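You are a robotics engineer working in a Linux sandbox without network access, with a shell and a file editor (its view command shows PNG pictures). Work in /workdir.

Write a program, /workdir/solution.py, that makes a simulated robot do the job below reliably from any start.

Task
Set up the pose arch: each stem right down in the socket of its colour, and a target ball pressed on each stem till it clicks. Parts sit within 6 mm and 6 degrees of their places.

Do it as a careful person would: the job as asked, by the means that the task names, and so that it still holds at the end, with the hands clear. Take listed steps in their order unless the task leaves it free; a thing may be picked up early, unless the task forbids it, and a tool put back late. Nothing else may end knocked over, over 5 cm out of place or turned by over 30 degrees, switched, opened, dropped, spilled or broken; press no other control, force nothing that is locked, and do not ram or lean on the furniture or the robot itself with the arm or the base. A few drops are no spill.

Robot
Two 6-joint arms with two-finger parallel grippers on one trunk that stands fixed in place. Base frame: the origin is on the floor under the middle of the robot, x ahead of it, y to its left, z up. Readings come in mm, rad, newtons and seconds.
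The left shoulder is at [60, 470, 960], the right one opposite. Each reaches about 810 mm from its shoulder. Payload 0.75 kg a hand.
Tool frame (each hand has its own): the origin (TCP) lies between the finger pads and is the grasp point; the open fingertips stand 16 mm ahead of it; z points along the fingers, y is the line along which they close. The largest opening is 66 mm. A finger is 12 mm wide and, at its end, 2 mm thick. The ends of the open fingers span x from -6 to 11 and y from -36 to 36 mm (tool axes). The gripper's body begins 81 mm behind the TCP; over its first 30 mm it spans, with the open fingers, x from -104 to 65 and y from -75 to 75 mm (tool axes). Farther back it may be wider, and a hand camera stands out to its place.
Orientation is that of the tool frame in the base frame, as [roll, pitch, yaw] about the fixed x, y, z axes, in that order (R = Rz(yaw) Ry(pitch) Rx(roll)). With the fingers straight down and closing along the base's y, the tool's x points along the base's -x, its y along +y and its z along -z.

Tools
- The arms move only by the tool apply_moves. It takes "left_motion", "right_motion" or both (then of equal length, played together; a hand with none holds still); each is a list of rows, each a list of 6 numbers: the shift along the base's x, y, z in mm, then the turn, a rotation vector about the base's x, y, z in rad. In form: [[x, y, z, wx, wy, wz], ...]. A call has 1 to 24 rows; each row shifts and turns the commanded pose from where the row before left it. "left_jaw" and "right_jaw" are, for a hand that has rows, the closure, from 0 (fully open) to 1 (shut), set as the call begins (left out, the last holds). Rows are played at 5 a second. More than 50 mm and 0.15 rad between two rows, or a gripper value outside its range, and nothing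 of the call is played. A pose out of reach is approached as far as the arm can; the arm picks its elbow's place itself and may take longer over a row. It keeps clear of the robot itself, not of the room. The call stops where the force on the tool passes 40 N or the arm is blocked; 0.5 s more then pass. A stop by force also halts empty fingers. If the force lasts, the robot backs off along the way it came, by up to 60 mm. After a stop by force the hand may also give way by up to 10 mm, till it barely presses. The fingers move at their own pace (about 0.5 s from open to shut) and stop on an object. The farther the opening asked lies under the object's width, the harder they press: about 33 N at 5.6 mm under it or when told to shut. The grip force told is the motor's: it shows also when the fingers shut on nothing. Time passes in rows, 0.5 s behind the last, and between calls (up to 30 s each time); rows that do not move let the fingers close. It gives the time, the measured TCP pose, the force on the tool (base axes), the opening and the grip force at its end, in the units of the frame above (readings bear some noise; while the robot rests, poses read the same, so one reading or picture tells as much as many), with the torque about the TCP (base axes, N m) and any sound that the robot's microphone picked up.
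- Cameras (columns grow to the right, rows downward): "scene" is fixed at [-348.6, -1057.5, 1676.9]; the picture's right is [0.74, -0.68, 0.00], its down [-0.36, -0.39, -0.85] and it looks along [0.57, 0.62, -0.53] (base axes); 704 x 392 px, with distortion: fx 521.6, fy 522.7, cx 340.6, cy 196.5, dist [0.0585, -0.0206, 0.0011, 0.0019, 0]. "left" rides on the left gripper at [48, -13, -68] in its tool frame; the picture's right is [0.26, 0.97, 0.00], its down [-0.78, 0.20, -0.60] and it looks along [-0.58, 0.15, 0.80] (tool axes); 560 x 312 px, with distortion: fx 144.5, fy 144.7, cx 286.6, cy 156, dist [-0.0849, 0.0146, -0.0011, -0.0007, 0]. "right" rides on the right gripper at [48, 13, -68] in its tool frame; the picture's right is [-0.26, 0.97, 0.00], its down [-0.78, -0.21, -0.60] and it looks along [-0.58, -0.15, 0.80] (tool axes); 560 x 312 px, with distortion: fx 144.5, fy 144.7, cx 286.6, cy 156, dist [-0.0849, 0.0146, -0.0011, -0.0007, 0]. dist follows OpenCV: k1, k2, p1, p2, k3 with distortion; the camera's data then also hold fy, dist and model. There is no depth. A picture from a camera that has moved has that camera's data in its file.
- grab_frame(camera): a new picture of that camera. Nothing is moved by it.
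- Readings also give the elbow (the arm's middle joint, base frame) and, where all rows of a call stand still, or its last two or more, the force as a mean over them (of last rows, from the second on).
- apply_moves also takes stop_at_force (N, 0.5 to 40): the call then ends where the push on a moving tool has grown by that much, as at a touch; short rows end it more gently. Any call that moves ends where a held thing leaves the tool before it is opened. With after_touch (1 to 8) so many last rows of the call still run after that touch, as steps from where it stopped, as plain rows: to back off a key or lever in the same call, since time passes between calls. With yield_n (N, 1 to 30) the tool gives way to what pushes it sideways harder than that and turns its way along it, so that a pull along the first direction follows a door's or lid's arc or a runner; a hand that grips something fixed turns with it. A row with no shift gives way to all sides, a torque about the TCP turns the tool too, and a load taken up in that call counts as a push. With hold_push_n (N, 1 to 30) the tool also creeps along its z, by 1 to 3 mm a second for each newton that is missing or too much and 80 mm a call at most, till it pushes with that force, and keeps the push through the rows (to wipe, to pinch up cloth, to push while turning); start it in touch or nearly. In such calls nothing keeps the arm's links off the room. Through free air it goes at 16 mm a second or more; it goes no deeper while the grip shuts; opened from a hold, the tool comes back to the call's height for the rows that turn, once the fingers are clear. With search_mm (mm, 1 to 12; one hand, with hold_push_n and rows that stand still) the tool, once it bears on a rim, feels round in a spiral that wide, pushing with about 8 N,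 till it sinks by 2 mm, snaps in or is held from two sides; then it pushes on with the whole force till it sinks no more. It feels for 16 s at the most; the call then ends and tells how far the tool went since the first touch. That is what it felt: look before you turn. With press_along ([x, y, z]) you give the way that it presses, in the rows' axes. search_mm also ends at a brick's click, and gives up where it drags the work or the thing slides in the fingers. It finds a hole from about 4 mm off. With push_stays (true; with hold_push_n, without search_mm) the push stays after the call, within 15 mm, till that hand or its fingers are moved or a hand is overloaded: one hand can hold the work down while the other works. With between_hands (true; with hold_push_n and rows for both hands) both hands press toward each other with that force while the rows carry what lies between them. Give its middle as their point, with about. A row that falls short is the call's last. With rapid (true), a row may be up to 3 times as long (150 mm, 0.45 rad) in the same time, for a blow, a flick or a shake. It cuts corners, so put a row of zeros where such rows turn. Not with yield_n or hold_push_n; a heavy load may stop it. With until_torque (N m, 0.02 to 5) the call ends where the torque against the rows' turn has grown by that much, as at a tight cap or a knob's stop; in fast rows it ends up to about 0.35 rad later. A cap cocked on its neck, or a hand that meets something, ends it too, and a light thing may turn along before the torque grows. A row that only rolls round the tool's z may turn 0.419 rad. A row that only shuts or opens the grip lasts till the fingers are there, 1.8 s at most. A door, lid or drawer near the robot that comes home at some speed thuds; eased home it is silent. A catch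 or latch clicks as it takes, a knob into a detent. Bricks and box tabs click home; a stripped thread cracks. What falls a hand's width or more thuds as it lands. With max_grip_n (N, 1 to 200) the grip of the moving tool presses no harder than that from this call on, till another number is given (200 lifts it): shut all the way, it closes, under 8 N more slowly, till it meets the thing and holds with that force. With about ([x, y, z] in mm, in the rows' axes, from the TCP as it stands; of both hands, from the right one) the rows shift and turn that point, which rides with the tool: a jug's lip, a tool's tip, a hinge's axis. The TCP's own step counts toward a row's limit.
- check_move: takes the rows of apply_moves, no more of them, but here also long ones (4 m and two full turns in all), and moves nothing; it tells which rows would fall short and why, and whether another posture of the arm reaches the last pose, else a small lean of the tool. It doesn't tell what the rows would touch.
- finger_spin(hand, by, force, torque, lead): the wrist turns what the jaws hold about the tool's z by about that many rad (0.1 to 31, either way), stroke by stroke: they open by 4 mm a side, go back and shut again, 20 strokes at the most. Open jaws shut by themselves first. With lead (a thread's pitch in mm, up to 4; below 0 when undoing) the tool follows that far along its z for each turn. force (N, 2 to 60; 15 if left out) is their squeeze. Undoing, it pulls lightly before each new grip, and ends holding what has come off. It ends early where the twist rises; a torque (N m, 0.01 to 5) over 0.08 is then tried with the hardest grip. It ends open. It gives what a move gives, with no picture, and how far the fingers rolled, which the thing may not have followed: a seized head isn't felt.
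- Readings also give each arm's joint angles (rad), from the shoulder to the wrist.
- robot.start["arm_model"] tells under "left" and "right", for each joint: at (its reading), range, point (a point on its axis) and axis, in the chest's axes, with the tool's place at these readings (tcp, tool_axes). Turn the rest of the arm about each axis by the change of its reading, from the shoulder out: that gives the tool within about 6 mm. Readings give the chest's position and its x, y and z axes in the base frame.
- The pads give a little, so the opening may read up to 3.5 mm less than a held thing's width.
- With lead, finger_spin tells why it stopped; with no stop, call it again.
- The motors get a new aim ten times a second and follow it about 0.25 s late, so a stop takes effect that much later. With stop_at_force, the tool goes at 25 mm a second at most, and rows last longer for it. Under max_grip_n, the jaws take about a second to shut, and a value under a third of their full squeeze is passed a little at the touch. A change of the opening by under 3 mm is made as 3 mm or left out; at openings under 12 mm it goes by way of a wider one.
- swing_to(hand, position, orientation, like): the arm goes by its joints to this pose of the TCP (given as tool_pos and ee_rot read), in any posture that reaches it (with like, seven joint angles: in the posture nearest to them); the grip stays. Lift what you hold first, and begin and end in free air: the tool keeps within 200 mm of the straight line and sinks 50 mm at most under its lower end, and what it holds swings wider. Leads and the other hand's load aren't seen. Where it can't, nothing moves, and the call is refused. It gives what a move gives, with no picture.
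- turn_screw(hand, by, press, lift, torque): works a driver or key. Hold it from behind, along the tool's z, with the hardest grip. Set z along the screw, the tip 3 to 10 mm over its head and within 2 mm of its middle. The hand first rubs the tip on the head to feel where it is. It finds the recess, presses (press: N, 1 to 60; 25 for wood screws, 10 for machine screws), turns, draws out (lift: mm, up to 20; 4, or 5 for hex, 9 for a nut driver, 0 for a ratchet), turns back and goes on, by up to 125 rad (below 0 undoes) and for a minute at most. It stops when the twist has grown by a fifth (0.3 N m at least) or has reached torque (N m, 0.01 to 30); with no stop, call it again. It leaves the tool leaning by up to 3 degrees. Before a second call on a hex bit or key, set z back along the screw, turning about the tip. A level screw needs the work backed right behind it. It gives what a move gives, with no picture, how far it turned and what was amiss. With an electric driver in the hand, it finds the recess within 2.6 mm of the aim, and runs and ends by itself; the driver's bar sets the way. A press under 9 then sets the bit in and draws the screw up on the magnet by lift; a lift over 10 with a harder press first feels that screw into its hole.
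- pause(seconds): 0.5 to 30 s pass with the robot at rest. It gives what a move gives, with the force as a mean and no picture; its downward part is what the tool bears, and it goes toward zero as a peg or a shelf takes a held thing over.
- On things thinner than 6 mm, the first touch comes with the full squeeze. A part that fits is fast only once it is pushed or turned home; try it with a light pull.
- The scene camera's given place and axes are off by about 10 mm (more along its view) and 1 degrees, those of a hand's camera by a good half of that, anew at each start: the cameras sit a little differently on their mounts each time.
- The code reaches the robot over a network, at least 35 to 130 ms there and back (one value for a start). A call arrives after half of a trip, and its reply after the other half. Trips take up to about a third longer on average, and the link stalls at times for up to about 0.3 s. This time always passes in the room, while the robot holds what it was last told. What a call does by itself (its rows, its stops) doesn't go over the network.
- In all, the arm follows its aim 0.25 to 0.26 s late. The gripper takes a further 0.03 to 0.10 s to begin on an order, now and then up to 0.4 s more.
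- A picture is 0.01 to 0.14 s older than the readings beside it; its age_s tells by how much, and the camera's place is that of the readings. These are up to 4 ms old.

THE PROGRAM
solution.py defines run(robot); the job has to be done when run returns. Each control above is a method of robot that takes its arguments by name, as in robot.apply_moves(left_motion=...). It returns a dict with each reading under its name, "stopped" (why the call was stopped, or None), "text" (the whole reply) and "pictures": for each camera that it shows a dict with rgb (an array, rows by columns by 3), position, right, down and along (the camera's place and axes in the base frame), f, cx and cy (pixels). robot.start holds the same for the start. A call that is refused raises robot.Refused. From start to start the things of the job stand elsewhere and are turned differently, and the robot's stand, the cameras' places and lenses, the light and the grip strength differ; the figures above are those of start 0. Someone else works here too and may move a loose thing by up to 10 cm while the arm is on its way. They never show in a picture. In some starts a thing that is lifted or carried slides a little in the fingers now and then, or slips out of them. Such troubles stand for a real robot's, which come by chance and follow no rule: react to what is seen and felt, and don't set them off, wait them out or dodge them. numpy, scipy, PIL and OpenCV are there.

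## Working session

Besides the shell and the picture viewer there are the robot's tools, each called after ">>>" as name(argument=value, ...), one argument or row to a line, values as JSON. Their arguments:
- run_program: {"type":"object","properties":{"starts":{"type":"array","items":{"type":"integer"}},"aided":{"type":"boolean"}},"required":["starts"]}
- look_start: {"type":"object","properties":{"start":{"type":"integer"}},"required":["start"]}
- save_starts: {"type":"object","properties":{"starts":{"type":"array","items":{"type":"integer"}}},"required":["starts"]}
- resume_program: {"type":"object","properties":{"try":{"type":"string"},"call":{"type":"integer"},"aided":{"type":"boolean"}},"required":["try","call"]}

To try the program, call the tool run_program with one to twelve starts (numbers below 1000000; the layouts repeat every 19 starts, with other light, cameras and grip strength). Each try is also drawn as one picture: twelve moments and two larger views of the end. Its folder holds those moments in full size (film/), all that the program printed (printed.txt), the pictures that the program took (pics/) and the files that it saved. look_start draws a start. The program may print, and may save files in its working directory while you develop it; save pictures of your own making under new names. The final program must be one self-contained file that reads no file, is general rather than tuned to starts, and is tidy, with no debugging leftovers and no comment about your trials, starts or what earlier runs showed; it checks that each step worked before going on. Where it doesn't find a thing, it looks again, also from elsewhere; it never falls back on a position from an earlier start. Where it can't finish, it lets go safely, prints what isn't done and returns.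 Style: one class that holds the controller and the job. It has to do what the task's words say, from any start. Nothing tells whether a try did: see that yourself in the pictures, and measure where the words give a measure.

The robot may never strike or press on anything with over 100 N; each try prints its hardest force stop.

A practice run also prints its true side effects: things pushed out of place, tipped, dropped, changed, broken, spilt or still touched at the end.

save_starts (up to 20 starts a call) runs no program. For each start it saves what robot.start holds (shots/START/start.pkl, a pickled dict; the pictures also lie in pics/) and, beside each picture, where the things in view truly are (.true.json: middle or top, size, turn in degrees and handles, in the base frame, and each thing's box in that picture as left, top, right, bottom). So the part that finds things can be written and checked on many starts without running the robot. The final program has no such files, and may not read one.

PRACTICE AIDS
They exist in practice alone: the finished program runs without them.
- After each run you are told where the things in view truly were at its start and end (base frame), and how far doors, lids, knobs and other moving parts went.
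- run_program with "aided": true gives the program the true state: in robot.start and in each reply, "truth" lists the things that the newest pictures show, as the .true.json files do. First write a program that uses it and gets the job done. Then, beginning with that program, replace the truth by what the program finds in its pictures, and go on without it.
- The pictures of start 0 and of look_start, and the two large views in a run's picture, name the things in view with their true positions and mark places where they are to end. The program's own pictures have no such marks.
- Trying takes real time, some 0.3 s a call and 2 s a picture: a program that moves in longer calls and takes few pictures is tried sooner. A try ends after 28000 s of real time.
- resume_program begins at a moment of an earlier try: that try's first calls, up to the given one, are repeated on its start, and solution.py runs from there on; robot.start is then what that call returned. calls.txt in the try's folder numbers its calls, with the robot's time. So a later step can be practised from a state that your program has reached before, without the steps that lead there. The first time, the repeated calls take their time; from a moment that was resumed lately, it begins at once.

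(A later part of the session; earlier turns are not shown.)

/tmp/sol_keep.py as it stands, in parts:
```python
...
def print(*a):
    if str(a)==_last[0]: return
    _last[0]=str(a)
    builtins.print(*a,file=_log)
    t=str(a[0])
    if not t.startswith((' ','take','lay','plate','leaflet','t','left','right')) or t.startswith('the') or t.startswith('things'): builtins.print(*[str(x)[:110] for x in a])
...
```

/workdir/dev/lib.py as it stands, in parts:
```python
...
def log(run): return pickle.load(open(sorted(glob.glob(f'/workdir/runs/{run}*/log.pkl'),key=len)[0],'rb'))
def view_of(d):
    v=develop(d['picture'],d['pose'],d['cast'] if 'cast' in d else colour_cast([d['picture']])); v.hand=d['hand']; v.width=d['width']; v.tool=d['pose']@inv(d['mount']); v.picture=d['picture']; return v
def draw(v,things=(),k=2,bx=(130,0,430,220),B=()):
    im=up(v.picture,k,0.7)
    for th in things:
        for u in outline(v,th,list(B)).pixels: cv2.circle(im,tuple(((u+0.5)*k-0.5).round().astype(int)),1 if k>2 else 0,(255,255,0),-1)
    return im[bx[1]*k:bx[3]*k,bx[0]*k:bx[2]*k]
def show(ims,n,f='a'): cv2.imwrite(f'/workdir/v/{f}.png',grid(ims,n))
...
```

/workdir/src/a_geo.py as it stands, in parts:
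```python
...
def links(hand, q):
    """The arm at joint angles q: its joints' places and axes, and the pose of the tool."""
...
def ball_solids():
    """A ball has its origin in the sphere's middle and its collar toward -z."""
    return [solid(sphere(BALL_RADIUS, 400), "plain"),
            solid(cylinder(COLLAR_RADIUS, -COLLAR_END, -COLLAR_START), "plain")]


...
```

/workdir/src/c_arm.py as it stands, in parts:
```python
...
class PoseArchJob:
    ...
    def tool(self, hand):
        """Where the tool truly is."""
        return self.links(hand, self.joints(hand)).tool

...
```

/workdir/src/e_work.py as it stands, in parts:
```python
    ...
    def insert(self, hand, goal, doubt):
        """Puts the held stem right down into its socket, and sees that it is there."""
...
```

>>> run_program(
  starts=[5016,5017,5018,5019,5020,5021,5022,5023,5024,5025,5026,5027],
)

```text
start 5016: the program ran to its end; ended at 1059 s after 758 calls; force stops 0; side effects: none; picture: runs/039_start5016/film.png
truly, at the start (base frame, mm): red stem middle [420.0, 225.0, 788.0], turned -90.0 degrees; yellow stem middle [420.0, 360.0, 798.0], turned -90.0 degrees; green stem middle [420.0, 180.0, 808.0], turned -90.0 degrees; blue stem middle [420.0, 270.0, 798.0], turned -90.0 degrees; purple stem middle [420.0, 315.0, 788.0], turned -90.0 degrees; target ball middle [425.0, -65.0, 753.0], turned 165.0 degrees; target ball middle [524.0, -237.0, 752.0], turned -175.0 degrees; target ball middle [536.0, -266.0, 753.0], turned 131.0 degrees; target ball middle [595.0, -310.0, 753.0], turned 128.0 degrees; target ball middle [612.0, -479.0, 753.0], turned 84.0 degrees
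truly, at the end (base frame, mm): red stem middle [560.0, 131.0, 799.0], turned 90.0 degrees; yellow stem middle [542.0, 62.0, 842.0], turned -90.0 degrees; green stem middle [560.0, -20.0, 868.0], turned -90.0 degrees; blue stem middle [542.0, -102.0, 842.0], turned -6.0 degrees; purple stem middle [560.0, -171.0, 799.0], turned 0.0 degrees; target ball middle [560.0, -20.0, 940.0], turned 180.0 degrees; target ball middle [521.0, -122.0, 897.0], turned 128.0 degrees; target ball middle [522.0, 82.0, 897.0], turned 93.0 degrees; target ball middle [560.0, 163.0, 840.0], turned -169.0 degrees
The pose arch is set up.
pecks [0, 0, 0, 3, 0, 1, 0, 0, 8, 0] misses 12 takes 13 slid 2

start 5017: the program ran to its end; ended at 868 s after 646 calls; force stops 0; side effects: none; picture: runs/039_start5017/film.png
truly, at the start (base frame, mm): red stem middle [370.0, 125.0, 788.0], turned -90.0 degrees; yellow stem middle [370.0, 260.0, 798.0], turned -90.0 degrees; green stem middle [370.0, 80.0, 808.0], turned -90.0 degrees; blue stem middle [370.0, 170.0, 798.0], turned -90.0 degrees; purple stem middle [370.0, 215.0, 788.0], turned -90.0 degrees; target ball middle [393.0, -146.0, 753.0], turned -114.0 degrees; target ball middle [418.0, -273.0, 753.0], turned 33.0 degrees; target ball middle [500.0, -433.0, 753.0], turned 110.0 degrees; target ball middle [436.0, -415.0, 753.0], turned -36.0 degrees; target ball middle [304.0, -364.0, 753.0], turned 152.0 degrees
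truly, at the end (base frame, mm): red stem middle [510.0, 31.0, 799.0], turned -90.0 degrees; yellow stem middle [492.0, -38.0, 842.0], turned -90.0 degrees; green stem middle [510.0, -120.0, 868.0], turned -90.0 degrees; blue stem middle [492.0, -202.0, 842.0], turned 174.0 degrees; purple stem middle [511.0, -271.0, 799.0], turned -90.0 degrees; target ball middle [510.0, -120.0, 940.0], turned 168.0 degrees; target ball middle [471.0, -222.0, 897.0], turned -108.0 degrees; target ball middle [511.0, 63.0, 840.0], turned -176.0 degrees; target ball middle [471.0, -18.0, 897.0], turned -143.0 degrees
The pose arch is set up.
pecks [0, 0, 0, 0, 0, 0, 0, 0, 0, 4] misses 4 takes 11 slid 1

start 5018: the program ran to its end; ended at 1213 s after 923 calls; force stops 0; side effects: none; picture: runs/039_start5018/film.png
truly, at the start (base frame, mm): red stem middle [370.0, 225.0, 788.0], turned -90.0 degrees; yellow stem middle [370.0, 360.0, 798.0], turned -90.0 degrees; green stem middle [370.0, 180.0, 808.0], turned -90.0 degrees; blue stem middle [370.0, 270.0, 798.0], turned -90.0 degrees; purple stem middle [370.0, 315.0, 788.0], turned -90.0 degrees; target ball middle [335.0, -82.0, 753.0], turned 10.0 degrees; target ball middle [461.0, -233.0, 753.0], turned 73.0 degrees; target ball middle [302.0, -233.0, 753.0], turned -94.0 degrees; target ball middle [553.0, -303.0, 753.0], turned 116.0 degrees; target ball middle [278.0, -406.0, 753.0], turned 114.0 degrees
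truly, at the end (base frame, mm): red stem middle [510.0, 131.0, 799.0], turned 90.0 degrees; yellow stem middle [492.0, 62.0, 842.0], turned -90.0 degrees; green stem middle [510.0, -20.0, 868.0], turned -180.0 degrees; blue stem middle [492.0, -102.0, 842.0], turned -6.0 degrees; purple stem middle [510.0, -171.0, 799.0], turned 0.0 degrees; target ball middle [510.0, -20.0, 940.0], turned 173.0 degrees; target ball middle [905.0, -236.0, 753.0], turned 95.0 degrees; target ball middle [471.0, -122.0, 897.0], turned 148.0 degrees; target ball middle [471.0, 82.0, 897.0], turned -152.0 degrees; target ball middle [510.0, -203.0, 840.0], turned 39.0 degrees
the right arm stopped in row 4 (right hand): the held thing left the tool; the commanded pose is now the measured one
the ball lies otherwise than planned for
the right arm stopped in row 11 (right hand): the held thing left the tool; the commanded pose is now the measured one
Not done: the red stem has no ball
pecks [0, 0, 0, 0, 9, 0, 1, 6, 0] misses 16 takes 14 slid 2

start 5019: the program ran to its end; ended at 1099 s after 827 calls; force stops 0; side effects: none; picture: runs/039_start5019/film.png
truly, at the start (base frame, mm): red stem middle [320.0, 225.0, 788.0], turned -90.0 degrees; yellow stem middle [320.0, 360.0, 798.0], turned -90.0 degrees; green stem middle [320.0, 180.0, 808.0], turned -90.0 degrees; blue stem middle [320.0, 270.0, 798.0], turned -90.0 degrees; purple stem middle [320.0, 315.0, 788.0], turned -90.0 degrees; target ball middle [349.0, -50.0, 753.0], turned 39.0 degrees; target ball middle [267.0, -123.0, 753.0], turned 82.0 degrees; target ball middle [300.0, -291.0, 759.0], turned -66.0 degrees; target ball middle [476.0, -306.0, 753.0], turned 151.0 degrees; target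 ball middle [357.0, -373.0, 753.0], turned 99.0 degrees; leaflet middle [708.0, -67.0, 873.0], turned -77.0 degrees
truly, at the end (base frame, mm): red stem middle [460.0, 131.0, 799.0], turned 90.0 degrees; yellow stem middle [442.0, 62.0, 842.0], turned -90.0 degrees; green stem middle [460.0, -20.0, 868.0], turned 0.0 degrees; blue stem middle [442.0, -102.0, 842.0], turned 174.0 degrees; purple stem middle [461.0, -171.0, 799.0], turned -90.0 degrees; target ball middle [460.0, -20.0, 940.0], turned -97.0 degrees; target ball middle [421.0, -122.0, 897.0], turned 136.0 degrees; target ball middle [421.0, 82.0, 897.0], turned -149.0 degrees; target ball middle [461.0, -203.0, 840.0], turned 172.0 degrees; target ball middle [460.0, 163.0, 840.0], turned 173.0 degrees
The pose arch is set up.
pecks [0, 0, 0, 0, 0, 0, 4, 3, 1, 1] misses 21 takes 13 slid 2

start 5020: the program ran to its end; ended at 1349 s after 1033 calls; force stops 0; side effects: none; picture: runs/039_start5020/film.png
truly, at the start (base frame, mm): red stem middle [420.0, 175.0, 788.0], turned -90.0 degrees; yellow stem middle [420.0, 310.0, 798.0], turned -90.0 degrees; green stem middle [420.0, 130.0, 808.0], turned -90.0 degrees; blue stem middle [420.0, 220.0, 798.0], turned -90.0 degrees; purple stem middle [420.0, 265.0, 788.0], turned -90.0 degrees; target ball middle [365.0, -269.0, 753.0], turned -115.0 degrees; target ball middle [539.0, -318.0, 753.0], turned 12.0 degrees; target ball middle [472.0, -383.0, 752.0], turned -32.0 degrees; target ball middle [513.0, -398.0, 753.0], turned 136.0 degrees; target ball middle [349.0, -485.0, 753.0], turned 126.0 degrees
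truly, at the end (base frame, mm): red stem middle [560.0, 81.0, 799.0], turned 90.0 degrees; yellow stem middle [542.0, 12.0, 842.0], turned 6.0 degrees; green stem middle [560.0, -70.0, 868.0], turned -90.0 degrees; blue stem middle [542.0, -152.0, 842.0], turned -6.0 degrees; purple stem middle [560.0, -221.0, 799.0], turned 0.0 degrees; target ball middle [521.0, -171.0, 897.0], turned -147.0 degrees; target ball middle [560.0, -70.0, 940.0], turned -110.0 degrees; target ball middle [521.0, 32.0, 897.0], turned 45.0 degrees; target ball middle [561.0, -253.0, 840.0], turned -34.0 degrees; target ball middle [561.0, 113.0, 840.0], turned -150.0 degrees
things near the yellow stem aren't where they were
things near the ball aren't where they were
The pose arch is set up.
pecks [0, 0, 0, 4, 0, 0, 2, 11, 1, 0] misses 31 takes 16 slid 4

start 5021: the program ran to its end; ended at 936 s after 719 calls; force stops 0; side effects: none; picture: runs/039_start5021/film.png
truly, at the start (base frame, mm): red stem middle [370.0, 275.0, 788.0], turned -90.0 degrees; yellow stem middle [370.0, 410.0, 798.0], turned -90.0 degrees; green stem middle [370.0, 230.0, 808.0], turned -90.0 degrees; blue stem middle [370.0, 320.0, 798.0], turned -90.0 degrees; purple stem middle [370.0, 365.0, 788.0], turned -90.0 degrees; target ball middle [284.0, -63.0, 753.0], turned 162.0 degrees; target ball middle [450.0, -240.0, 753.0], turned 123.0 degrees; target ball middle [370.0, -250.0, 765.0], turned 90.0 degrees; target ball middle [290.0, -210.0, 753.0], turned 88.0 degrees; target ball middle [262.0, -263.0, 752.0], turned 94.0 degrees
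truly, at the end (base frame, mm): red stem middle [510.0, 181.0, 799.0], turned 90.0 degrees; yellow stem middle [492.0, 112.0, 842.0], turned -91.0 degrees; green stem middle [510.0, 30.0, 868.0], turned -90.0 degrees; blue stem middle [492.0, -52.0, 842.0], turned -6.0 degrees; purple stem middle [510.0, -121.0, 799.0], turned 0.0 degrees; target ball middle [510.0, 30.0, 940.0], turned -167.0 degrees; target ball middle [471.0, -72.0, 897.0], turned 163.0 degrees; target ball middle [471.0, 132.0, 897.0], turned 6.0 degrees; target ball middle [510.0, -153.0, 840.0], turned -171.0 degrees; target ball middle [511.0, 213.0, 840.0], turned -37.0 degrees
The pose arch is set up.
pecks [0, 0, 0, 0, 0, 5, 0, 1, 0, 0] misses 6 takes 13 slid 0

start 5022: the program ran to its end; ended at 1039 s after 768 calls; force stops 0; side effects: none; picture: runs/039_start5022/film.png
truly, at the start (base frame, mm): red stem middle [320.0, 225.0, 788.0], turned -90.0 degrees; yellow stem middle [320.0, 360.0, 798.0], turned -90.0 degrees; green stem middle [320.0, 180.0, 808.0], turned -90.0 degrees; blue stem middle [320.0, 270.0, 798.0], turned -90.0 degrees; purple stem middle [320.0, 315.0, 788.0], turned -90.0 degrees; target ball middle [269.0, -113.0, 753.0], turned -95.0 degrees; target ball middle [439.0, -255.0, 753.0], turned -30.0 degrees; target ball middle [475.0, -312.0, 753.0], turned 66.0 degrees; target ball middle [406.0, -391.0, 753.0], turned 154.0 degrees; target ball middle [275.0, -423.0, 753.0], turned 86.0 degrees; leaflet middle [746.0, 84.0, 873.0], turned -95.0 degrees
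truly, at the end (base frame, mm): red stem middle [461.0, 131.0, 799.0], turned 90.0 degrees; yellow stem middle [442.0, 62.0, 842.0], turned 6.0 degrees; green stem middle [460.0, -20.0, 868.0], turned 0.0 degrees; blue stem middle [442.0, -102.0, 842.0], turned 174.0 degrees; purple stem middle [460.0, -171.0, 799.0], turned 0.0 degrees; target ball middle [460.0, -20.0, 940.0], turned -150.0 degrees; target ball middle [421.0, -122.0, 897.0], turned -50.0 degrees; target ball middle [421.0, 82.0, 897.0], turned -141.0 degrees; target ball middle [460.0, -203.0, 840.0], turned -175.0 degrees; target ball middle [461.0, 163.0, 840.0], turned -154.0 degrees
The pose arch is set up.
pecks [0, 0, 0, 0, 0, 7, 2, 0, 0, 2] misses 11 takes 13 slid 1

start 5023: the program ran to its end; ended at 1043 s after 738 calls; force stops 0; side effects: none; picture: runs/039_start5023/film.png
truly, at the start (base frame, mm): red stem middle [370.0, 175.0, 788.0], turned -90.0 degrees; yellow stem middle [370.0, 310.0, 798.0], turned -90.0 degrees; green stem middle [370.0, 130.0, 808.0], turned -90.0 degrees; blue stem middle [370.0, 220.0, 798.0], turned -90.0 degrees; purple stem middle [370.0, 265.0, 788.0], turned -90.0 degrees; target ball middle [282.0, -271.0, 753.0], turned -129.0 degrees; target ball middle [352.0, -294.0, 759.0], turned -69.0 degrees; target ball middle [358.0, -354.0, 759.0], turned 68.0 degrees; target ball middle [481.0, -305.0, 753.0], turned 1.0 degrees; target ball middle [300.0, -422.0, 753.0], turned -41.0 degrees
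truly, at the end (base frame, mm): red stem middle [510.0, 81.0, 799.0], turned 90.0 degrees; yellow stem middle [492.0, 12.0, 842.0], turned 6.0 degrees; green stem middle [510.0, -70.0, 868.0], turned -90.0 degrees; blue stem middle [492.0, -152.0, 842.0], turned -6.0 degrees; purple stem middle [510.0, -221.0, 799.0], turned 0.0 degrees; target ball middle [471.0, 32.0, 897.0], turned -157.0 degrees; target ball middle [471.0, -172.0, 897.0], turned 136.0 degrees; target ball middle [510.0, -253.0, 840.0], turned 174.0 degrees; target ball middle [510.0, -70.0, 940.0], turned -77.0 degrees; target ball middle [511.0, 113.0, 840.0], turned 154.0 degrees
the ball lies otherwise than planned for
The pose arch is set up.
pecks [0, 0, 0, 1, 0, 0, 4, 0, 1, 1] misses 7 takes 14 slid 1

start 5024: the program ran to its end; ended at 1410 s after 1055 calls; force stops 0; side effects: none; picture: runs/039_start5024/film.png
truly, at the start (base frame, mm): red stem middle [420.0, 275.0, 788.0], turned -90.0 degrees; yellow stem middle [420.0, 410.0, 798.0], turned -90.0 degrees; green stem middle [420.0, 230.0, 808.0], turned -90.0 degrees; blue stem middle [420.0, 320.0, 798.0], turned -90.0 degrees; purple stem middle [420.0, 365.0, 788.0], turned -90.0 degrees; target ball middle [483.0, -212.0, 753.0], turned -44.0 degrees; target ball middle [343.0, -212.0, 753.0], turned -15.0 degrees; target ball middle [384.0, -265.0, 754.0], turned 121.0 degrees; target ball middle [336.0, -358.0, 753.0], turned 175.0 degrees; target ball middle [477.0, -379.0, 753.0], turned -43.0 degrees; leaflet middle [748.0, -107.0, 873.0], turned -93.0 degrees
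truly, at the end (base frame, mm): red stem middle [560.0, 181.0, 799.0], turned 90.0 degrees; yellow stem middle [542.0, 112.0, 842.0], turned -90.0 degrees; green stem middle [560.0, 30.0, 868.0], turned -90.0 degrees; blue stem middle [542.0, -52.0, 842.0], turned -6.0 degrees; purple stem middle [561.0, -121.0, 799.0], turned 1.0 degrees; target ball middle [560.0, 30.0, 940.0], turned -171.0 degrees; target ball middle [521.0, -72.0, 897.0], turned -93.0 degrees; target ball middle [521.0, 132.0, 897.0], turned -86.0 degrees; target ball middle [560.0, 213.0, 840.0], turned 151.0 degrees; target ball middle [561.0, -153.0, 840.0], turned 20.0 degrees
the green stem lies otherwise than planned for
the green stem lies otherwise than planned for
the ball lies otherwise than planned for
The pose arch is set up.
pecks [0, 0, 0, 1, 0, 0, 3, 0, 2, 11] misses 42 takes 17 slid 5

start 5025: the program ran to its end; ended at 1046 s after 746 calls; force stops 0; side effects: none; picture: runs/039_start5025/film.png
truly, at the start (base frame, mm): red stem middle [470.0, 325.0, 788.0], turned -90.0 degrees; yellow stem middle [470.0, 460.0, 798.0], turned -90.0 degrees; green stem middle [470.0, 280.0, 808.0], turned -90.0 degrees; blue stem middle [470.0, 370.0, 798.0], turned -90.0 degrees; purple stem middle [470.0, 415.0, 788.0], turned -90.0 degrees; target ball middle [414.0, 65.0, 753.0], turned 44.0 degrees; target ball middle [403.0, -203.0, 753.0], turned 75.0 degrees; target ball middle [592.0, -231.0, 753.0], turned 6.0 degrees; target ball middle [452.0, -262.0, 759.0], turned -14.0 degrees; target ball middle [541.0, -358.0, 753.0], turned -91.0 degrees
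truly, at the end (base frame, mm): red stem middle [610.0, 231.0, 799.0], turned 180.0 degrees; yellow stem middle [592.0, 162.0, 842.0], turned -91.0 degrees; green stem middle [610.0, 80.0, 868.0], turned -90.0 degrees; blue stem middle [592.0, -2.0, 842.0], turned -6.0 degrees; purple stem middle [610.0, -71.0, 799.0], turned 0.0 degrees; target ball middle [610.0, 80.0, 940.0], turned 179.0 degrees; target ball middle [571.0, 182.0, 897.0], turned 92.0 degrees; target ball middle [571.0, -22.0, 897.0], turned -102.0 degrees; target ball middle [610.0, -103.0, 840.0], turned -161.0 degrees; target ball middle [611.0, 263.0, 840.0], turned -179.0 degrees
The pose arch is set up.
pecks [0, 0, 0, 0, 0, 2, 0, 0, 2, 0] misses 4 takes 14 slid 2

start 5026: the program ran to its end; ended at 1365 s after 995 calls; force stops 0; side effects: none; picture: runs/039_start5026/film.png
truly, at the start (base frame, mm): red stem middle [420.0, 275.0, 788.0], turned -90.0 degrees; yellow stem middle [420.0, 410.0, 798.0], turned -90.0 degrees; green stem middle [420.0, 230.0, 808.0], turned -90.0 degrees; blue stem middle [420.0, 320.0, 798.0], turned -90.0 degrees; purple stem middle [420.0, 365.0, 788.0], turned -90.0 degrees; target ball middle [487.0, -104.0, 755.0], turned -130.0 degrees; target ball middle [517.0, -226.0, 752.0], turned -85.0 degrees; target ball middle [524.0, -184.0, 752.0], turned 51.0 degrees; target ball middle [601.0, -338.0, 753.0], turned 124.0 degrees; target ball middle [548.0, -435.0, 753.0], turned 164.0 degrees
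truly, at the end (base frame, mm): red stem middle [561.0, 181.0, 799.0], turned 90.0 degrees; yellow stem middle [542.0, 112.0, 842.0], turned -91.0 degrees; green stem middle [560.0, 30.0, 868.0], turned -90.0 degrees; blue stem middle [542.0, -52.0, 842.0], turned -6.0 degrees; purple stem middle [561.0, -121.0, 799.0], turned 1.0 degrees; target ball middle [560.0, 30.0, 940.0], turned 127.0 degrees; target ball middle [521.0, 132.0, 897.0], turned -115.0 degrees; target ball middle [521.0, -72.0, 897.0], turned 131.0 degrees; target ball middle [562.0, -153.0, 840.0], turned -175.0 degrees; target ball middle [561.0, 213.0, 840.0], turned 145.0 degrees
The pose arch is set up.
pecks [0, 0, 0, 2, 0, 0, 6, 0, 0, 0] misses 32 takes 14 slid 1

start 5027: the program ran to its end; ended at 1051 s after 753 calls; force stops 0; side effects: none; picture: runs/039_start5027/film.png
truly, at the start (base frame, mm): red stem middle [420.0, 325.0, 788.0], turned -90.0 degrees; yellow stem middle [420.0, 460.0, 798.0], turned -90.0 degrees; green stem middle [420.0, 280.0, 808.0], turned -90.0 degrees; blue stem middle [420.0, 370.0, 798.0], turned -90.0 degrees; purple stem middle [420.0, 415.0, 788.0], turned -90.0 degrees; target ball middle [441.0, -13.0, 753.0], turned -171.0 degrees; target ball middle [339.0, -30.0, 753.0], turned -81.0 degrees; target ball middle [618.0, -208.0, 753.0], turned 131.0 degrees; target ball middle [346.0, -172.0, 753.0], turned 164.0 degrees; target ball middle [534.0, -261.0, 753.0], turned -89.0 degrees
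truly, at the end (base frame, mm): red stem middle [559.0, 231.0, 799.0], turned 90.0 degrees; yellow stem middle [542.0, 162.0, 842.0], turned -90.0 degrees; green stem middle [560.0, 80.0, 868.0], turned -180.0 degrees; blue stem middle [542.0, -2.0, 842.0], turned -6.0 degrees; purple stem middle [561.0, -71.0, 799.0], turned 1.0 degrees; target ball middle [560.0, 80.0, 940.0], turned -169.0 degrees; target ball middle [521.0, -22.0, 897.0], turned -176.0 degrees; target ball middle [562.0, -103.0, 840.0], turned 173.0 degrees; target ball middle [521.0, 182.0, 897.0], turned -138.0 degrees; target ball middle [559.0, 263.0, 840.0], turned 166.0 degrees
the ball lies otherwise than planned for
The pose arch is set up.
pecks [0, 0, 0, 0, 0, 0, 1, 0, 1, 1] misses 3 takes 14 slid 1
```

```bash
cd /workdir; grep -v "^   push" runs/039_start5018/log.txt | grep -n "" | tail -n 90 | cut -c1-170
```

```text
97:  grip 0.52 [ 0.92  0.17  0.74  0.22  0.51 -0.9 ] 
98:  aim 15.0 19.0 [ 1.56 -0.63  1.89  0.48 -0.45 -0.47]
99:  grip 0.63 [-0.29  0.04  0.25  2.12  0.22 -1.56] 
100:  aim 53.0 99.0 [ 0.59 -0.28  2.32  0.11 -0.44 -0.9 ]
101:  aim 68.0 130.0 [ 1.37 -0.53  1.9  -1.05 -0.86 -2.92]
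102:   #486 text: heard: snap
103:  PECK green right ball 0 in spot -0.49 0.09 at -0.50 1.03 z 0.42 slope 0.19 486
104:  lost ball [  1.97  -1.07 206.46]
105:  crowned [18. 31. 20.] [20. 36. 28.] [ 0.77  0.09  2.61 -0.11 -0.91 -1.04]
106:take ball right [   3.      0.      6.5    -0.   -105.01   -0.  ] [ 0.61  0.59  1.81 -0.32  0.57  2.7 ] 490
107:  change [-1.08 -0.35 -1.65 -0.06  1.26  0.21] 0.0
108:  width 25.7 28.6
109:  grip 0.47 [ 1.43 -0.15  0.87  2.95 -0.01 -4.51] SLID
110:  aim 23.0 27.0 [ 1.47 -3.01  0.21  0.06 -0.65 -0.09]
111:  grip 0.41 [-1.04 -0.48 -0.64 -2.98  0.02  4.  ] 
112:  aim 65.0 109.0 [-1.42  0.9   2.4  -0.62 -0.52  1.33]
113:   #516 text: heard: thud | stopped in row 4 (right hand): the held thing left the tool; the commanded pose is now the measured one
114:the right arm stopped in row 4 (right hand): the held thing left the tool; the commanded pose is now the measured one
115:  lost ball [ -52.48 -109.13  189.97]
116:take ball right [   3.      0.      6.5    -0.   -105.01   -0.  ] [ 0.72  0.37  2.22  0.3   0.45 -1.04] 614
117:  change [ 1.02  0.26  2.48 -0.19  7.13  0.7 ] 0.0
118:  width 25.7 29.3
119:  grip 0.78 [ 0.77  0.12  0.74 -0.55  0.38  1.82] 
120:  aim 17.0 28.0 [ 1.86 -1.87  0.99 -0.3  -0.89 -0.96]
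121:  grip 0.69 [-0.2  -0.18  0.13 -0.35  0.55  1.04] 
122:  aim 59.0 93.0 [-1.46  0.67  2.48 -0.31 -0.48  2.03]
123:  aim 83.0 145.0 [-1.49  0.63  2.48 -0.39 -1.33 -1.71]
124:  PECK blue right ball 0 miss spot -0.49 0.09 at 0.92 -0.29 z 8.53 slope 0.16 650
125:   #662 text: heard: snap
126:  PECK blue right ball 1 in spot -1.03 -0.07 at -0.58 0.06 z -0.73 slope 0.16 662
127:  lost ball [ -40.52 -102.58  162.85]
128:  crowned [41. 28. 20.] [44. 31. 27.] [ 0.32 -1.23  3.17 -0.75 -1.98 -1.17]
129:take ball right [   3.      0.      6.5    -0.   -105.01   -0.  ] [0.31 0.8  1.36 0.01 0.91 1.46] 666
130:  change [-0.28 -1.74 -0.98 -0.23  1.67  0.85] 0.0
131:  width 25.7 28.6
132:  grip 0.46 [-1.17 -0.1  -0.62 -2.5   0.    2.55] 
133:  aim 19.0 24.0 [ 3.63  1.31  1.72 -0.38 -0.47  1.33]
134:  grip 0.48 [ 0.61  0.06  0.87 -0.05 -0.07 -1.06] 
135:  aim 65.0 96.0 [ 1.26  0.25  2.8  -0.3   0.83  1.  ]
136:  aim 109.0 149.0 [ 1.16  0.33  2.87 -0.4   0.43  1.6 ]
137:  PECK yellow right ball 0 miss spot -0.49 0.10 at -0.50 0.05 z 8.77 slope 0.16 701
138:  PECK yellow right ball 1 miss spot -1.82 -0.12 at -0.97 -0.42 z 8.61 slope 0.16 711
139:  PECK yellow right ball 2 miss spot 0.79 0.09 at -1.53 -0.01 z 9.01 slope 0.16 725
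140:  PECK yellow right ball 3 miss spot 0.79 0.09 at 0.36 -0.56 z 8.86 slope 0.16 733
141:  PECK yellow right ball 4 miss spot 1.08 0.28 at 0.94 1.05 z 8.61 slope 0.16 743
142:  PECK yellow right ball 5 miss spot -2.79 0.09 at -3.38 -0.25 z 8.88 slope 0.16 750
143:   #763 text: heard: snap
144:  PECK yellow right ball 6 in spot 1.52 -0.07 at 3.14 -0.19 z -1.39 slope 0.16 763
145:  lost ball [-38.24 102.95 162.98]
146:  crowned [34. 12. 13.] [38. 34. 24.] [ 3.26  1.66 -0.45 -0.64 -0.11  0.62]
147:take ball right [   3.      0.      6.5    -0.   -105.01   -0.  ] [ 0.41  0.35  2.33 -0.21  0.79  2.01] 767
148:  change [-1.75  0.94  3.09  1.33 12.82 -4.96] 0.0
149:the ball lies otherwise than planned for
150:take ball right [   3.      0.      6.5    -0.   -105.01   -0.  ] [0.23 0.23 2.51 0.06 0.47 1.49] 776
151:  change [-0.01 -0.66  0.23  0.06  0.25 -0.22] 0.0
152:  width 25.7 28.8
153:  grip 0.40 [-1.48 -0.01 -0.86 -0.14  0.02  0.52] 
154:   #792 text: stopped in row 11 (right hand): the held thing left the tool; the commanded pose is now the measured one
155:the right arm stopped in row 11 (right hand): the held thing left the tool; the commanded pose is now the measured one
156:  lost ball [-225.43 -426.74   62.06]
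157:  noticed [-245.91 -418.15   17.  ] 0.9712573885917664
158:  examined [-243.9  -417.14   26.31] tilt 3.0 yaw -11.0 3 0.0
159:take ball right [   3.      0.      6.5    -0.   -118.01   -0.  ] [-0.41  0.67  2.19 -2.54 -1.28  0.19] 804
160:  change [ 0.85 -0.86  0.06 -0.77  0.27  1.45] 0.0
161:  width 25.7 29.1
162:  grip 0.62 [ 1.12 -0.17  0.33 -0.2  -0.09  0.4 ] 
163:  aim 21.0 27.0 [ 1.74  1.09  0.08 -0.23 -0.11 -2.3 ]
164:  grip 0.68 [ 0.05 -0.16 -0.1  -0.37 -0.08  0.79] 
165:  aim 80.0 114.0 [-0.45  1.34  1.35 -0.68 -1.65 -2.35]
166:  aim 110.0 154.0 [-0.49  1.31  1.38 -0.52 -2.05 -3.79]
167:   #847 text: heard: snap
168:  PECK purple right ball 0 in spot -0.49 0.09 at -0.26 -0.04 z 0.43 slope 0.38 847
169:  lost ball [   0.64 -183.88  106.58]
170:  crowned [13. 30. 17.] [19. 36. 27.] [ 1.86  0.99  2.21  0.33  0.02 -0.37]
171:  inspect red stem 0.8757763975155279 [21. 11.] [24. 11.] [ 0.06  0.26 -0.5  -0.59  1.05  0.28]
172:  inspect yellow stem 0.8894736842105263 [ 7. 24.  8.] [15. 35.  9.] [ 0.1   0.04  1.04 -0.28 -0.41  0.69]
173:  inspect green stem 0.8582089552238806 [12. 20.  6.] [19. 34. 18.] [ 0.03 -0.05  1.34 -0.12 -0.04  0.49]
174:  inspect blue stem 0.8397790055248618 [ 4. 27.  7.] [ 9. 33.  9.] [ 0.25  0.16  1.    0.45  0.17 -0.36]
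175:  inspect purple stem 0.8305785123966942 [15. 26. 15.] [21. 28. 18.] [ 0.32  0.19 -0.44  0.95  1.3  -1.11]
176:  inspect red stem 0.8535031847133758 [21. 11.] [25. 11.] [0.02 0.18 0.12 0.14 0.19 0.2 ]
177:  inspect yellow stem 0.8842105263157894 [ 7. 26.  8.] [15. 35.  9.] [ 0.16  0.08  0.74 -0.33 -0.35  0.46]
178:  inspect green stem 0.8740740740740741 [12. 23. 13.] [17. 32. 20.] [ 0.08 -0.1   1.6  -0.33  0.1   0.56]
179:  inspect blue stem 0.8418079096045198 [ 4. 26.  5.] [10. 36.  7.] [ 0.11  0.23  2.32  0.56 -0.53 -0.46]
180:  inspect purple stem 0.8582995951417004 [16. 23. 12.] [22. 28. 17.] [ 0.21 -0.06 -0.14  0.68  1.3  -0.36]
181:  inspect red stem 0.89171974522293 [20. 10.] [23. 11.] [ 0.13  0.08 -0.04 -0.16  0.19  0.52]
182:  inspect yellow stem 0.8615384615384616 [ 7. 28.  7.] [15. 35.  8.] [ 0.09 -0.02  1.13 -0.27 -0.44  0.56]
183:  inspect green stem 0.849624060150376 [12. 18. 11.] [17. 32. 16.] [ 0.1  -0.12  1.53 -0.09  0.25  0.53]
184:  inspect blue stem 0.8248587570621468 [ 4. 16.  1.] [ 9. 34.  8.] [-0.02 -0.04 -4.87  0.12 -0.44 -0.12]
185:  inspect purple stem 0.7909836065573771 [16. 23. 11.] [21. 28. 18.] [ 0.38  0.23 -0.64  1.24  1.96 -0.43]
186:Not done: the red stem has no ball
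```

```bash
cd /workdir; cat dev/lib.py; cat dev/devjob.py
```

```text
import sys,pickle,time; sys.path.insert(0,'/workdir/dev')
import glob,os
src=''.join(open(f).read() for f in ['/workdir/src/a_geo.py','/workdir/src/b_vis.py']+sorted(glob.glob('/workdir/src/b2_*.py'))+['/workdir/src/d_parts.py','/workdir/src/c_arm.py']+sorted(glob.glob('/workdir/src/e_*.py')))
open('/tmp/core.py','w').write(src); sys.path.insert(0,'/tmp')
from core import *
from view import grid,up
np.set_printoptions(precision=2,suppress=True,linewidth=200)
S6=np.array([1,1,1,57.3,57.3,57.3])
def log(run): return pickle.load(open(sorted(glob.glob(f'/workdir/runs/{run}*/log.pkl'),key=len)[0],'rb'))
def view_of(d):
    v=develop(d['picture'],d['pose'],d['cast'] if 'cast' in d else colour_cast([d['picture']])); v.hand=d['hand']; v.width=d['width']; v.tool=d['pose']@inv(d['mount']); v.picture=d['picture']; return v
def draw(v,things=(),k=2,bx=(130,0,430,220),B=()):
    im=up(v.picture,k,0.7)
    for th in things:
        for u in outline(v,th,list(B)).pixels: cv2.circle(im,tuple(((u+0.5)*k-0.5).round().astype(int)),1 if k>2 else 0,(255,255,0),-1)
    return im[bx[1]*k:bx[3]*k,bx[0]*k:bx[2]*k]
def show(ims,n,f='a'): cv2.imwrite(f'/workdir/v/{f}.png',grid(ims,n))
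def job_at(d):
    """A job object with the state logged beside a view."""
    J=PoseArchJob.__new__(PoseArchJob)
    class R: pass
    r=R(); r.start=pickle.load(open(sorted(glob.glob('/workdir/shots/*/start.pkl'))[0],'rb')); J.__init__(r)
    J.table=d['table']; J.arch.pose=d['arch']; J.rack.pose=d['rack']; J.plate.pose=d['arch']@shift(-140,-280); J.leaflet.pose=d['arch']@shift(160,-50)@turn('z',8)
    a=J.arms[d['hand']]; a.offsets=d['offsets']; a.mount=d['mount']; a.cast=d['cast']; a.grip=d['grip']
    J.joints=lambda hand: d['joints'] if hand==d['hand'] else J.home(hand)
    J.width=lambda hand: d['width'] if hand==d['hand'] else 66
    for c in d.get('crowned',()): J.stems[c]=new_stem(c,True)
    for n,s,p in d['things']:
        if n=='ball':
            b=new_ball(np.zeros(3)); b.pose,b.state=p,s; J.balls.append(b)
        else:
            b=J.stems[n.split()[0]]; b.pose,b.state=p,s
        if s=='held': a.load=b
    return J
import pickle,time,numpy as np
np.set_printoptions(precision=2,suppress=True,linewidth=200)
class Proxy:
    def __init__(s,r,j): s.r=r; s.j=j; s.start=r.start; s.Refused=r.Refused
    def __getattr__(s,n):
        f=getattr(s.r,n)
        def g(**k):
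            s.j.calls+=1; o=f(**k); s.j.truth=o.get('truth') or s.j.truth
            extra=[l for l in o['text'].split('\n') if not l.startswith(('time','left','right','chest','taken','stops so far'))]
            if extra: print('   #%d text:'%s.j.calls,' | '.join(extra)[:250])
            return o
        return g
def wrap(C,G):
    class D(C):
        def __init__(s,robot,resume=False):
            s.calls=0; s.truth=robot.start.get('truth'); s.views=[]; s.moves=[]; s.t0=time.time()
            if resume: s.robot=Proxy(robot,s); s.reading=robot.start
            else: super().__init__(Proxy(robot,s))
        def look(s,hand):
            v=super().look(hand); a=s.arms[hand]
            s.views.append(dict(call=s.calls,cast=a.cast,picture=v.picture,pose=v.pose,hand=hand,joints=v.joints,width=v.width,truth=s.truth,mount=s.mount(hand),offsets=a.offsets.copy(),grip=a.grip,load=a.load and a.load.name,arch=s.arch.pose,rack=s.rack.pose,table=s.table,
                things=[(t.name,t.state,t.pose) for t in [*s.stems.values(),*s.balls]],bias={h:x.bias.copy() for h,x in s.arms.items()},arms={h:dict(vars(x),load=None,bias=x.bias.copy()) for h,x in s.arms.items()},plate=s.plate.pose,leaflet=s.leaflet.pose,crowned={c for c,x in s.stems.items() if x.crowned},by=[f.function for f in __import__('inspect').stack()[1:4]]))
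            return v
        def play(s,hand,aims,**o):
            q0=s.joints(hand)
            try: super().play(hand,aims,**o)
            finally:
                q=s.joints(hand); s.moves.append((s.calls,hand,q0,q,G['nearest_posture'](hand,s.arms[hand].aim,q),np.r_[s.reading[hand+'_contact_force'],s.reading[hand+'_wrist_torque']],s.width(hand),__import__('inspect').stack()[2].function))
        def report(s):
            print('t',s.reading['time'],'real',round(time.time()-s.t0),'calls',s.calls,'table',round(s.table,1),'arch',G['to_step'](s.arch.pose)*[1,1,1,57,57,57],'rack-arch',G['to_step'](np.linalg.inv(s.arch.pose)@s.rack.pose)*[1,1,1,57,57,57])
            for h,a in s.arms.items():
                E=np.array([x.weights@G['to_step'](np.linalg.inv(s.links(h,x.joints).tool@s.mount(h))@x.fixture.pose@np.linalg.inv(x.seen)) for x in s.sightings if x.hand==h])
                print(h,'off',np.degrees(a.offsets),'mount',s.mount(h)[:3,3],a.mount_step*[1,1,1,57,57,57],'n',len(E),'chi',np.sqrt((E**2).mean(1)).round(1)[-12:],'bias',1000*a.bias.ravel().round(4))
        def dump(s,name,**extra):
            print('DUMP',name,'at call',s.calls)
            pickle.dump(({k:v for k,v in vars(s).items() if k not in ('robot','views','moves','t0')},extra),open(name+'.pkl','wb'))
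        def load(s,path):
            d,extra=pickle.load(open(path,'rb')); r=s.reading; vars(s).update(d); s.reading=r; return extra
        def save(s): pickle.dump((s.views,s.moves),open('log.pkl','wb'))
    return D

def resume(C,G,robot,run,call):
    import glob
    V,M=pickle.load(open(f'/workdir/runs/{run}/log.pkl','rb')); d=[v for v in V if v['call']==call][0]
    class R: pass
    r=R(); r.start=pickle.load(open(sorted(glob.glob('/workdir/shots/*/start.pkl'))[0],'rb')); r.Refused=robot.Refused
    J=wrap(C,G)(r); J.robot.r=robot; J.calls=call
    J.table=d['table']; J.arch.pose=d['arch']; J.rack.pose=d['rack']; shift=G['shift']
    J.plate.pose=d.get('plate',d['arch']@shift(-140,-280)); J.leaflet.pose=d.get('leaflet',d['arch']@shift(160,-50))
    for c in d.get('crowned',()): J.stems[c]=G['new_stem'](c,True)
    for h,a in J.arms.items():
        e=[v for v in V if v['call']<=call and v['hand']==h][-1]
        a.offsets,a.mount,a.cast,a.grip,a.synced=e['offsets'],e['mount'],e['cast'],e['grip'],True
        a.aim=G['links'](h,[m for m in M if m[0]<=call and m[1]==h][-1][4]).tool
        if 'arms' in d: vars(a).update(d['arms'][h])
    for n,s,p in d['things']:
        if n=='ball': b=G['new_ball'](np.zeros(3)); J.balls.append(b)
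        else: b=J.stems[n.split()[0]]
        b.pose,b.state=p,s
        if s=='held': J.arms[d['hand']].load=b
    J.last_seen=d['arch'][:3,3]
    J.reading=robot.pause(seconds=0.5)
    return J,d
```

```bash
cd /workdir; cat > /tmp/r51.py <<'EOF'
import sys; sys.path.insert(0,'/workdir/dev')
from lib import *
V,M=log('039_start5018')
ims=[]
for d in V:
    if 490<d['call']<=520:
        v=view_of(d); th=[]
        print(d['call'],d['by'],d['load'],d['width'])
        if d['load']: th=[Record(solids=ball_solids(),pose=v.tool@d['grip'])]
        ims.append(draw(v,th,3,(170,20,400,200)))
show(ims,3)
for m in M:
    if 505<m[0]<520: print(m[0],m[1],links(m[1],m[3]).tool[:3,3],m[5],m[6],m[7])
EOF
python /tmp/r51.py; grep -n "^51[0-9]\|^ *51[0-9]" runs/039_start5018/calls.txt | cut -c1-150
```

```text
495 ['take', 'fetch', 'install'] None 41.9
497 ['look_from_sides', 'take', 'fetch'] None 41.9
499 ['look_from_sides', 'take', 'fetch'] None 41.9
508 ['take', 'fetch', 'install'] ball 25.4
511 ['take_aim', 'press', 'install'] ball 25.4
513 ['look_from_sides', 'take_aim', 'press'] ball 25.4
515 ['look_from_sides', 'take_aim', 'press'] ball 25.4
519 ['look_at', 'sweep', 'find_balls'] None 0.0
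506 right [ 456.8 -237.2  763.6] [1.1  0.6  0.   0.02 0.12 0.03] 25.7 take
507 right [ 454.9 -238.1  808. ] [-0.8  -1.   -6.1   0.04 -0.07 -0.07] 25.4 move
509 right [ 412.4 -106.7  956.4] [-2.   -4.    1.7  -0.05  0.07 -0.1 ] 25.4 go
512 right [ 473.4 -114.8  945.3] [ -7.7  -10.8    1.5    0.1    0.06  -0.15] 25.4 look_from_sides
514 right [ 434.6 -151.7  913.4] [ 5.1  10.6  -4.5  -0.19 -0.05  0.02] 25.4 look_from_sides
516 right [ 450.9 -126.9  931. ] [ 0.    0.    0.5  -0.02  0.    0.  ] 0.0 move
517 right [ 471.5 -152.1  956.3] [ 5.8   5.8  -0.7  -0.09  0.03  0.11] 0.0 go
510:510 664.2 s swing_to
511:511 664.3 s grab_frame
512:512 666.3 s apply_moves
513:513 666.3 s grab_frame
514:514 668.3 s apply_moves
515:515 668.4 s grab_frame
516:516 670.9 s apply_moves
517:517 674.9 s apply_moves
518:518 675.7 s swing_to
519:519 675.8 s grab_frame
```

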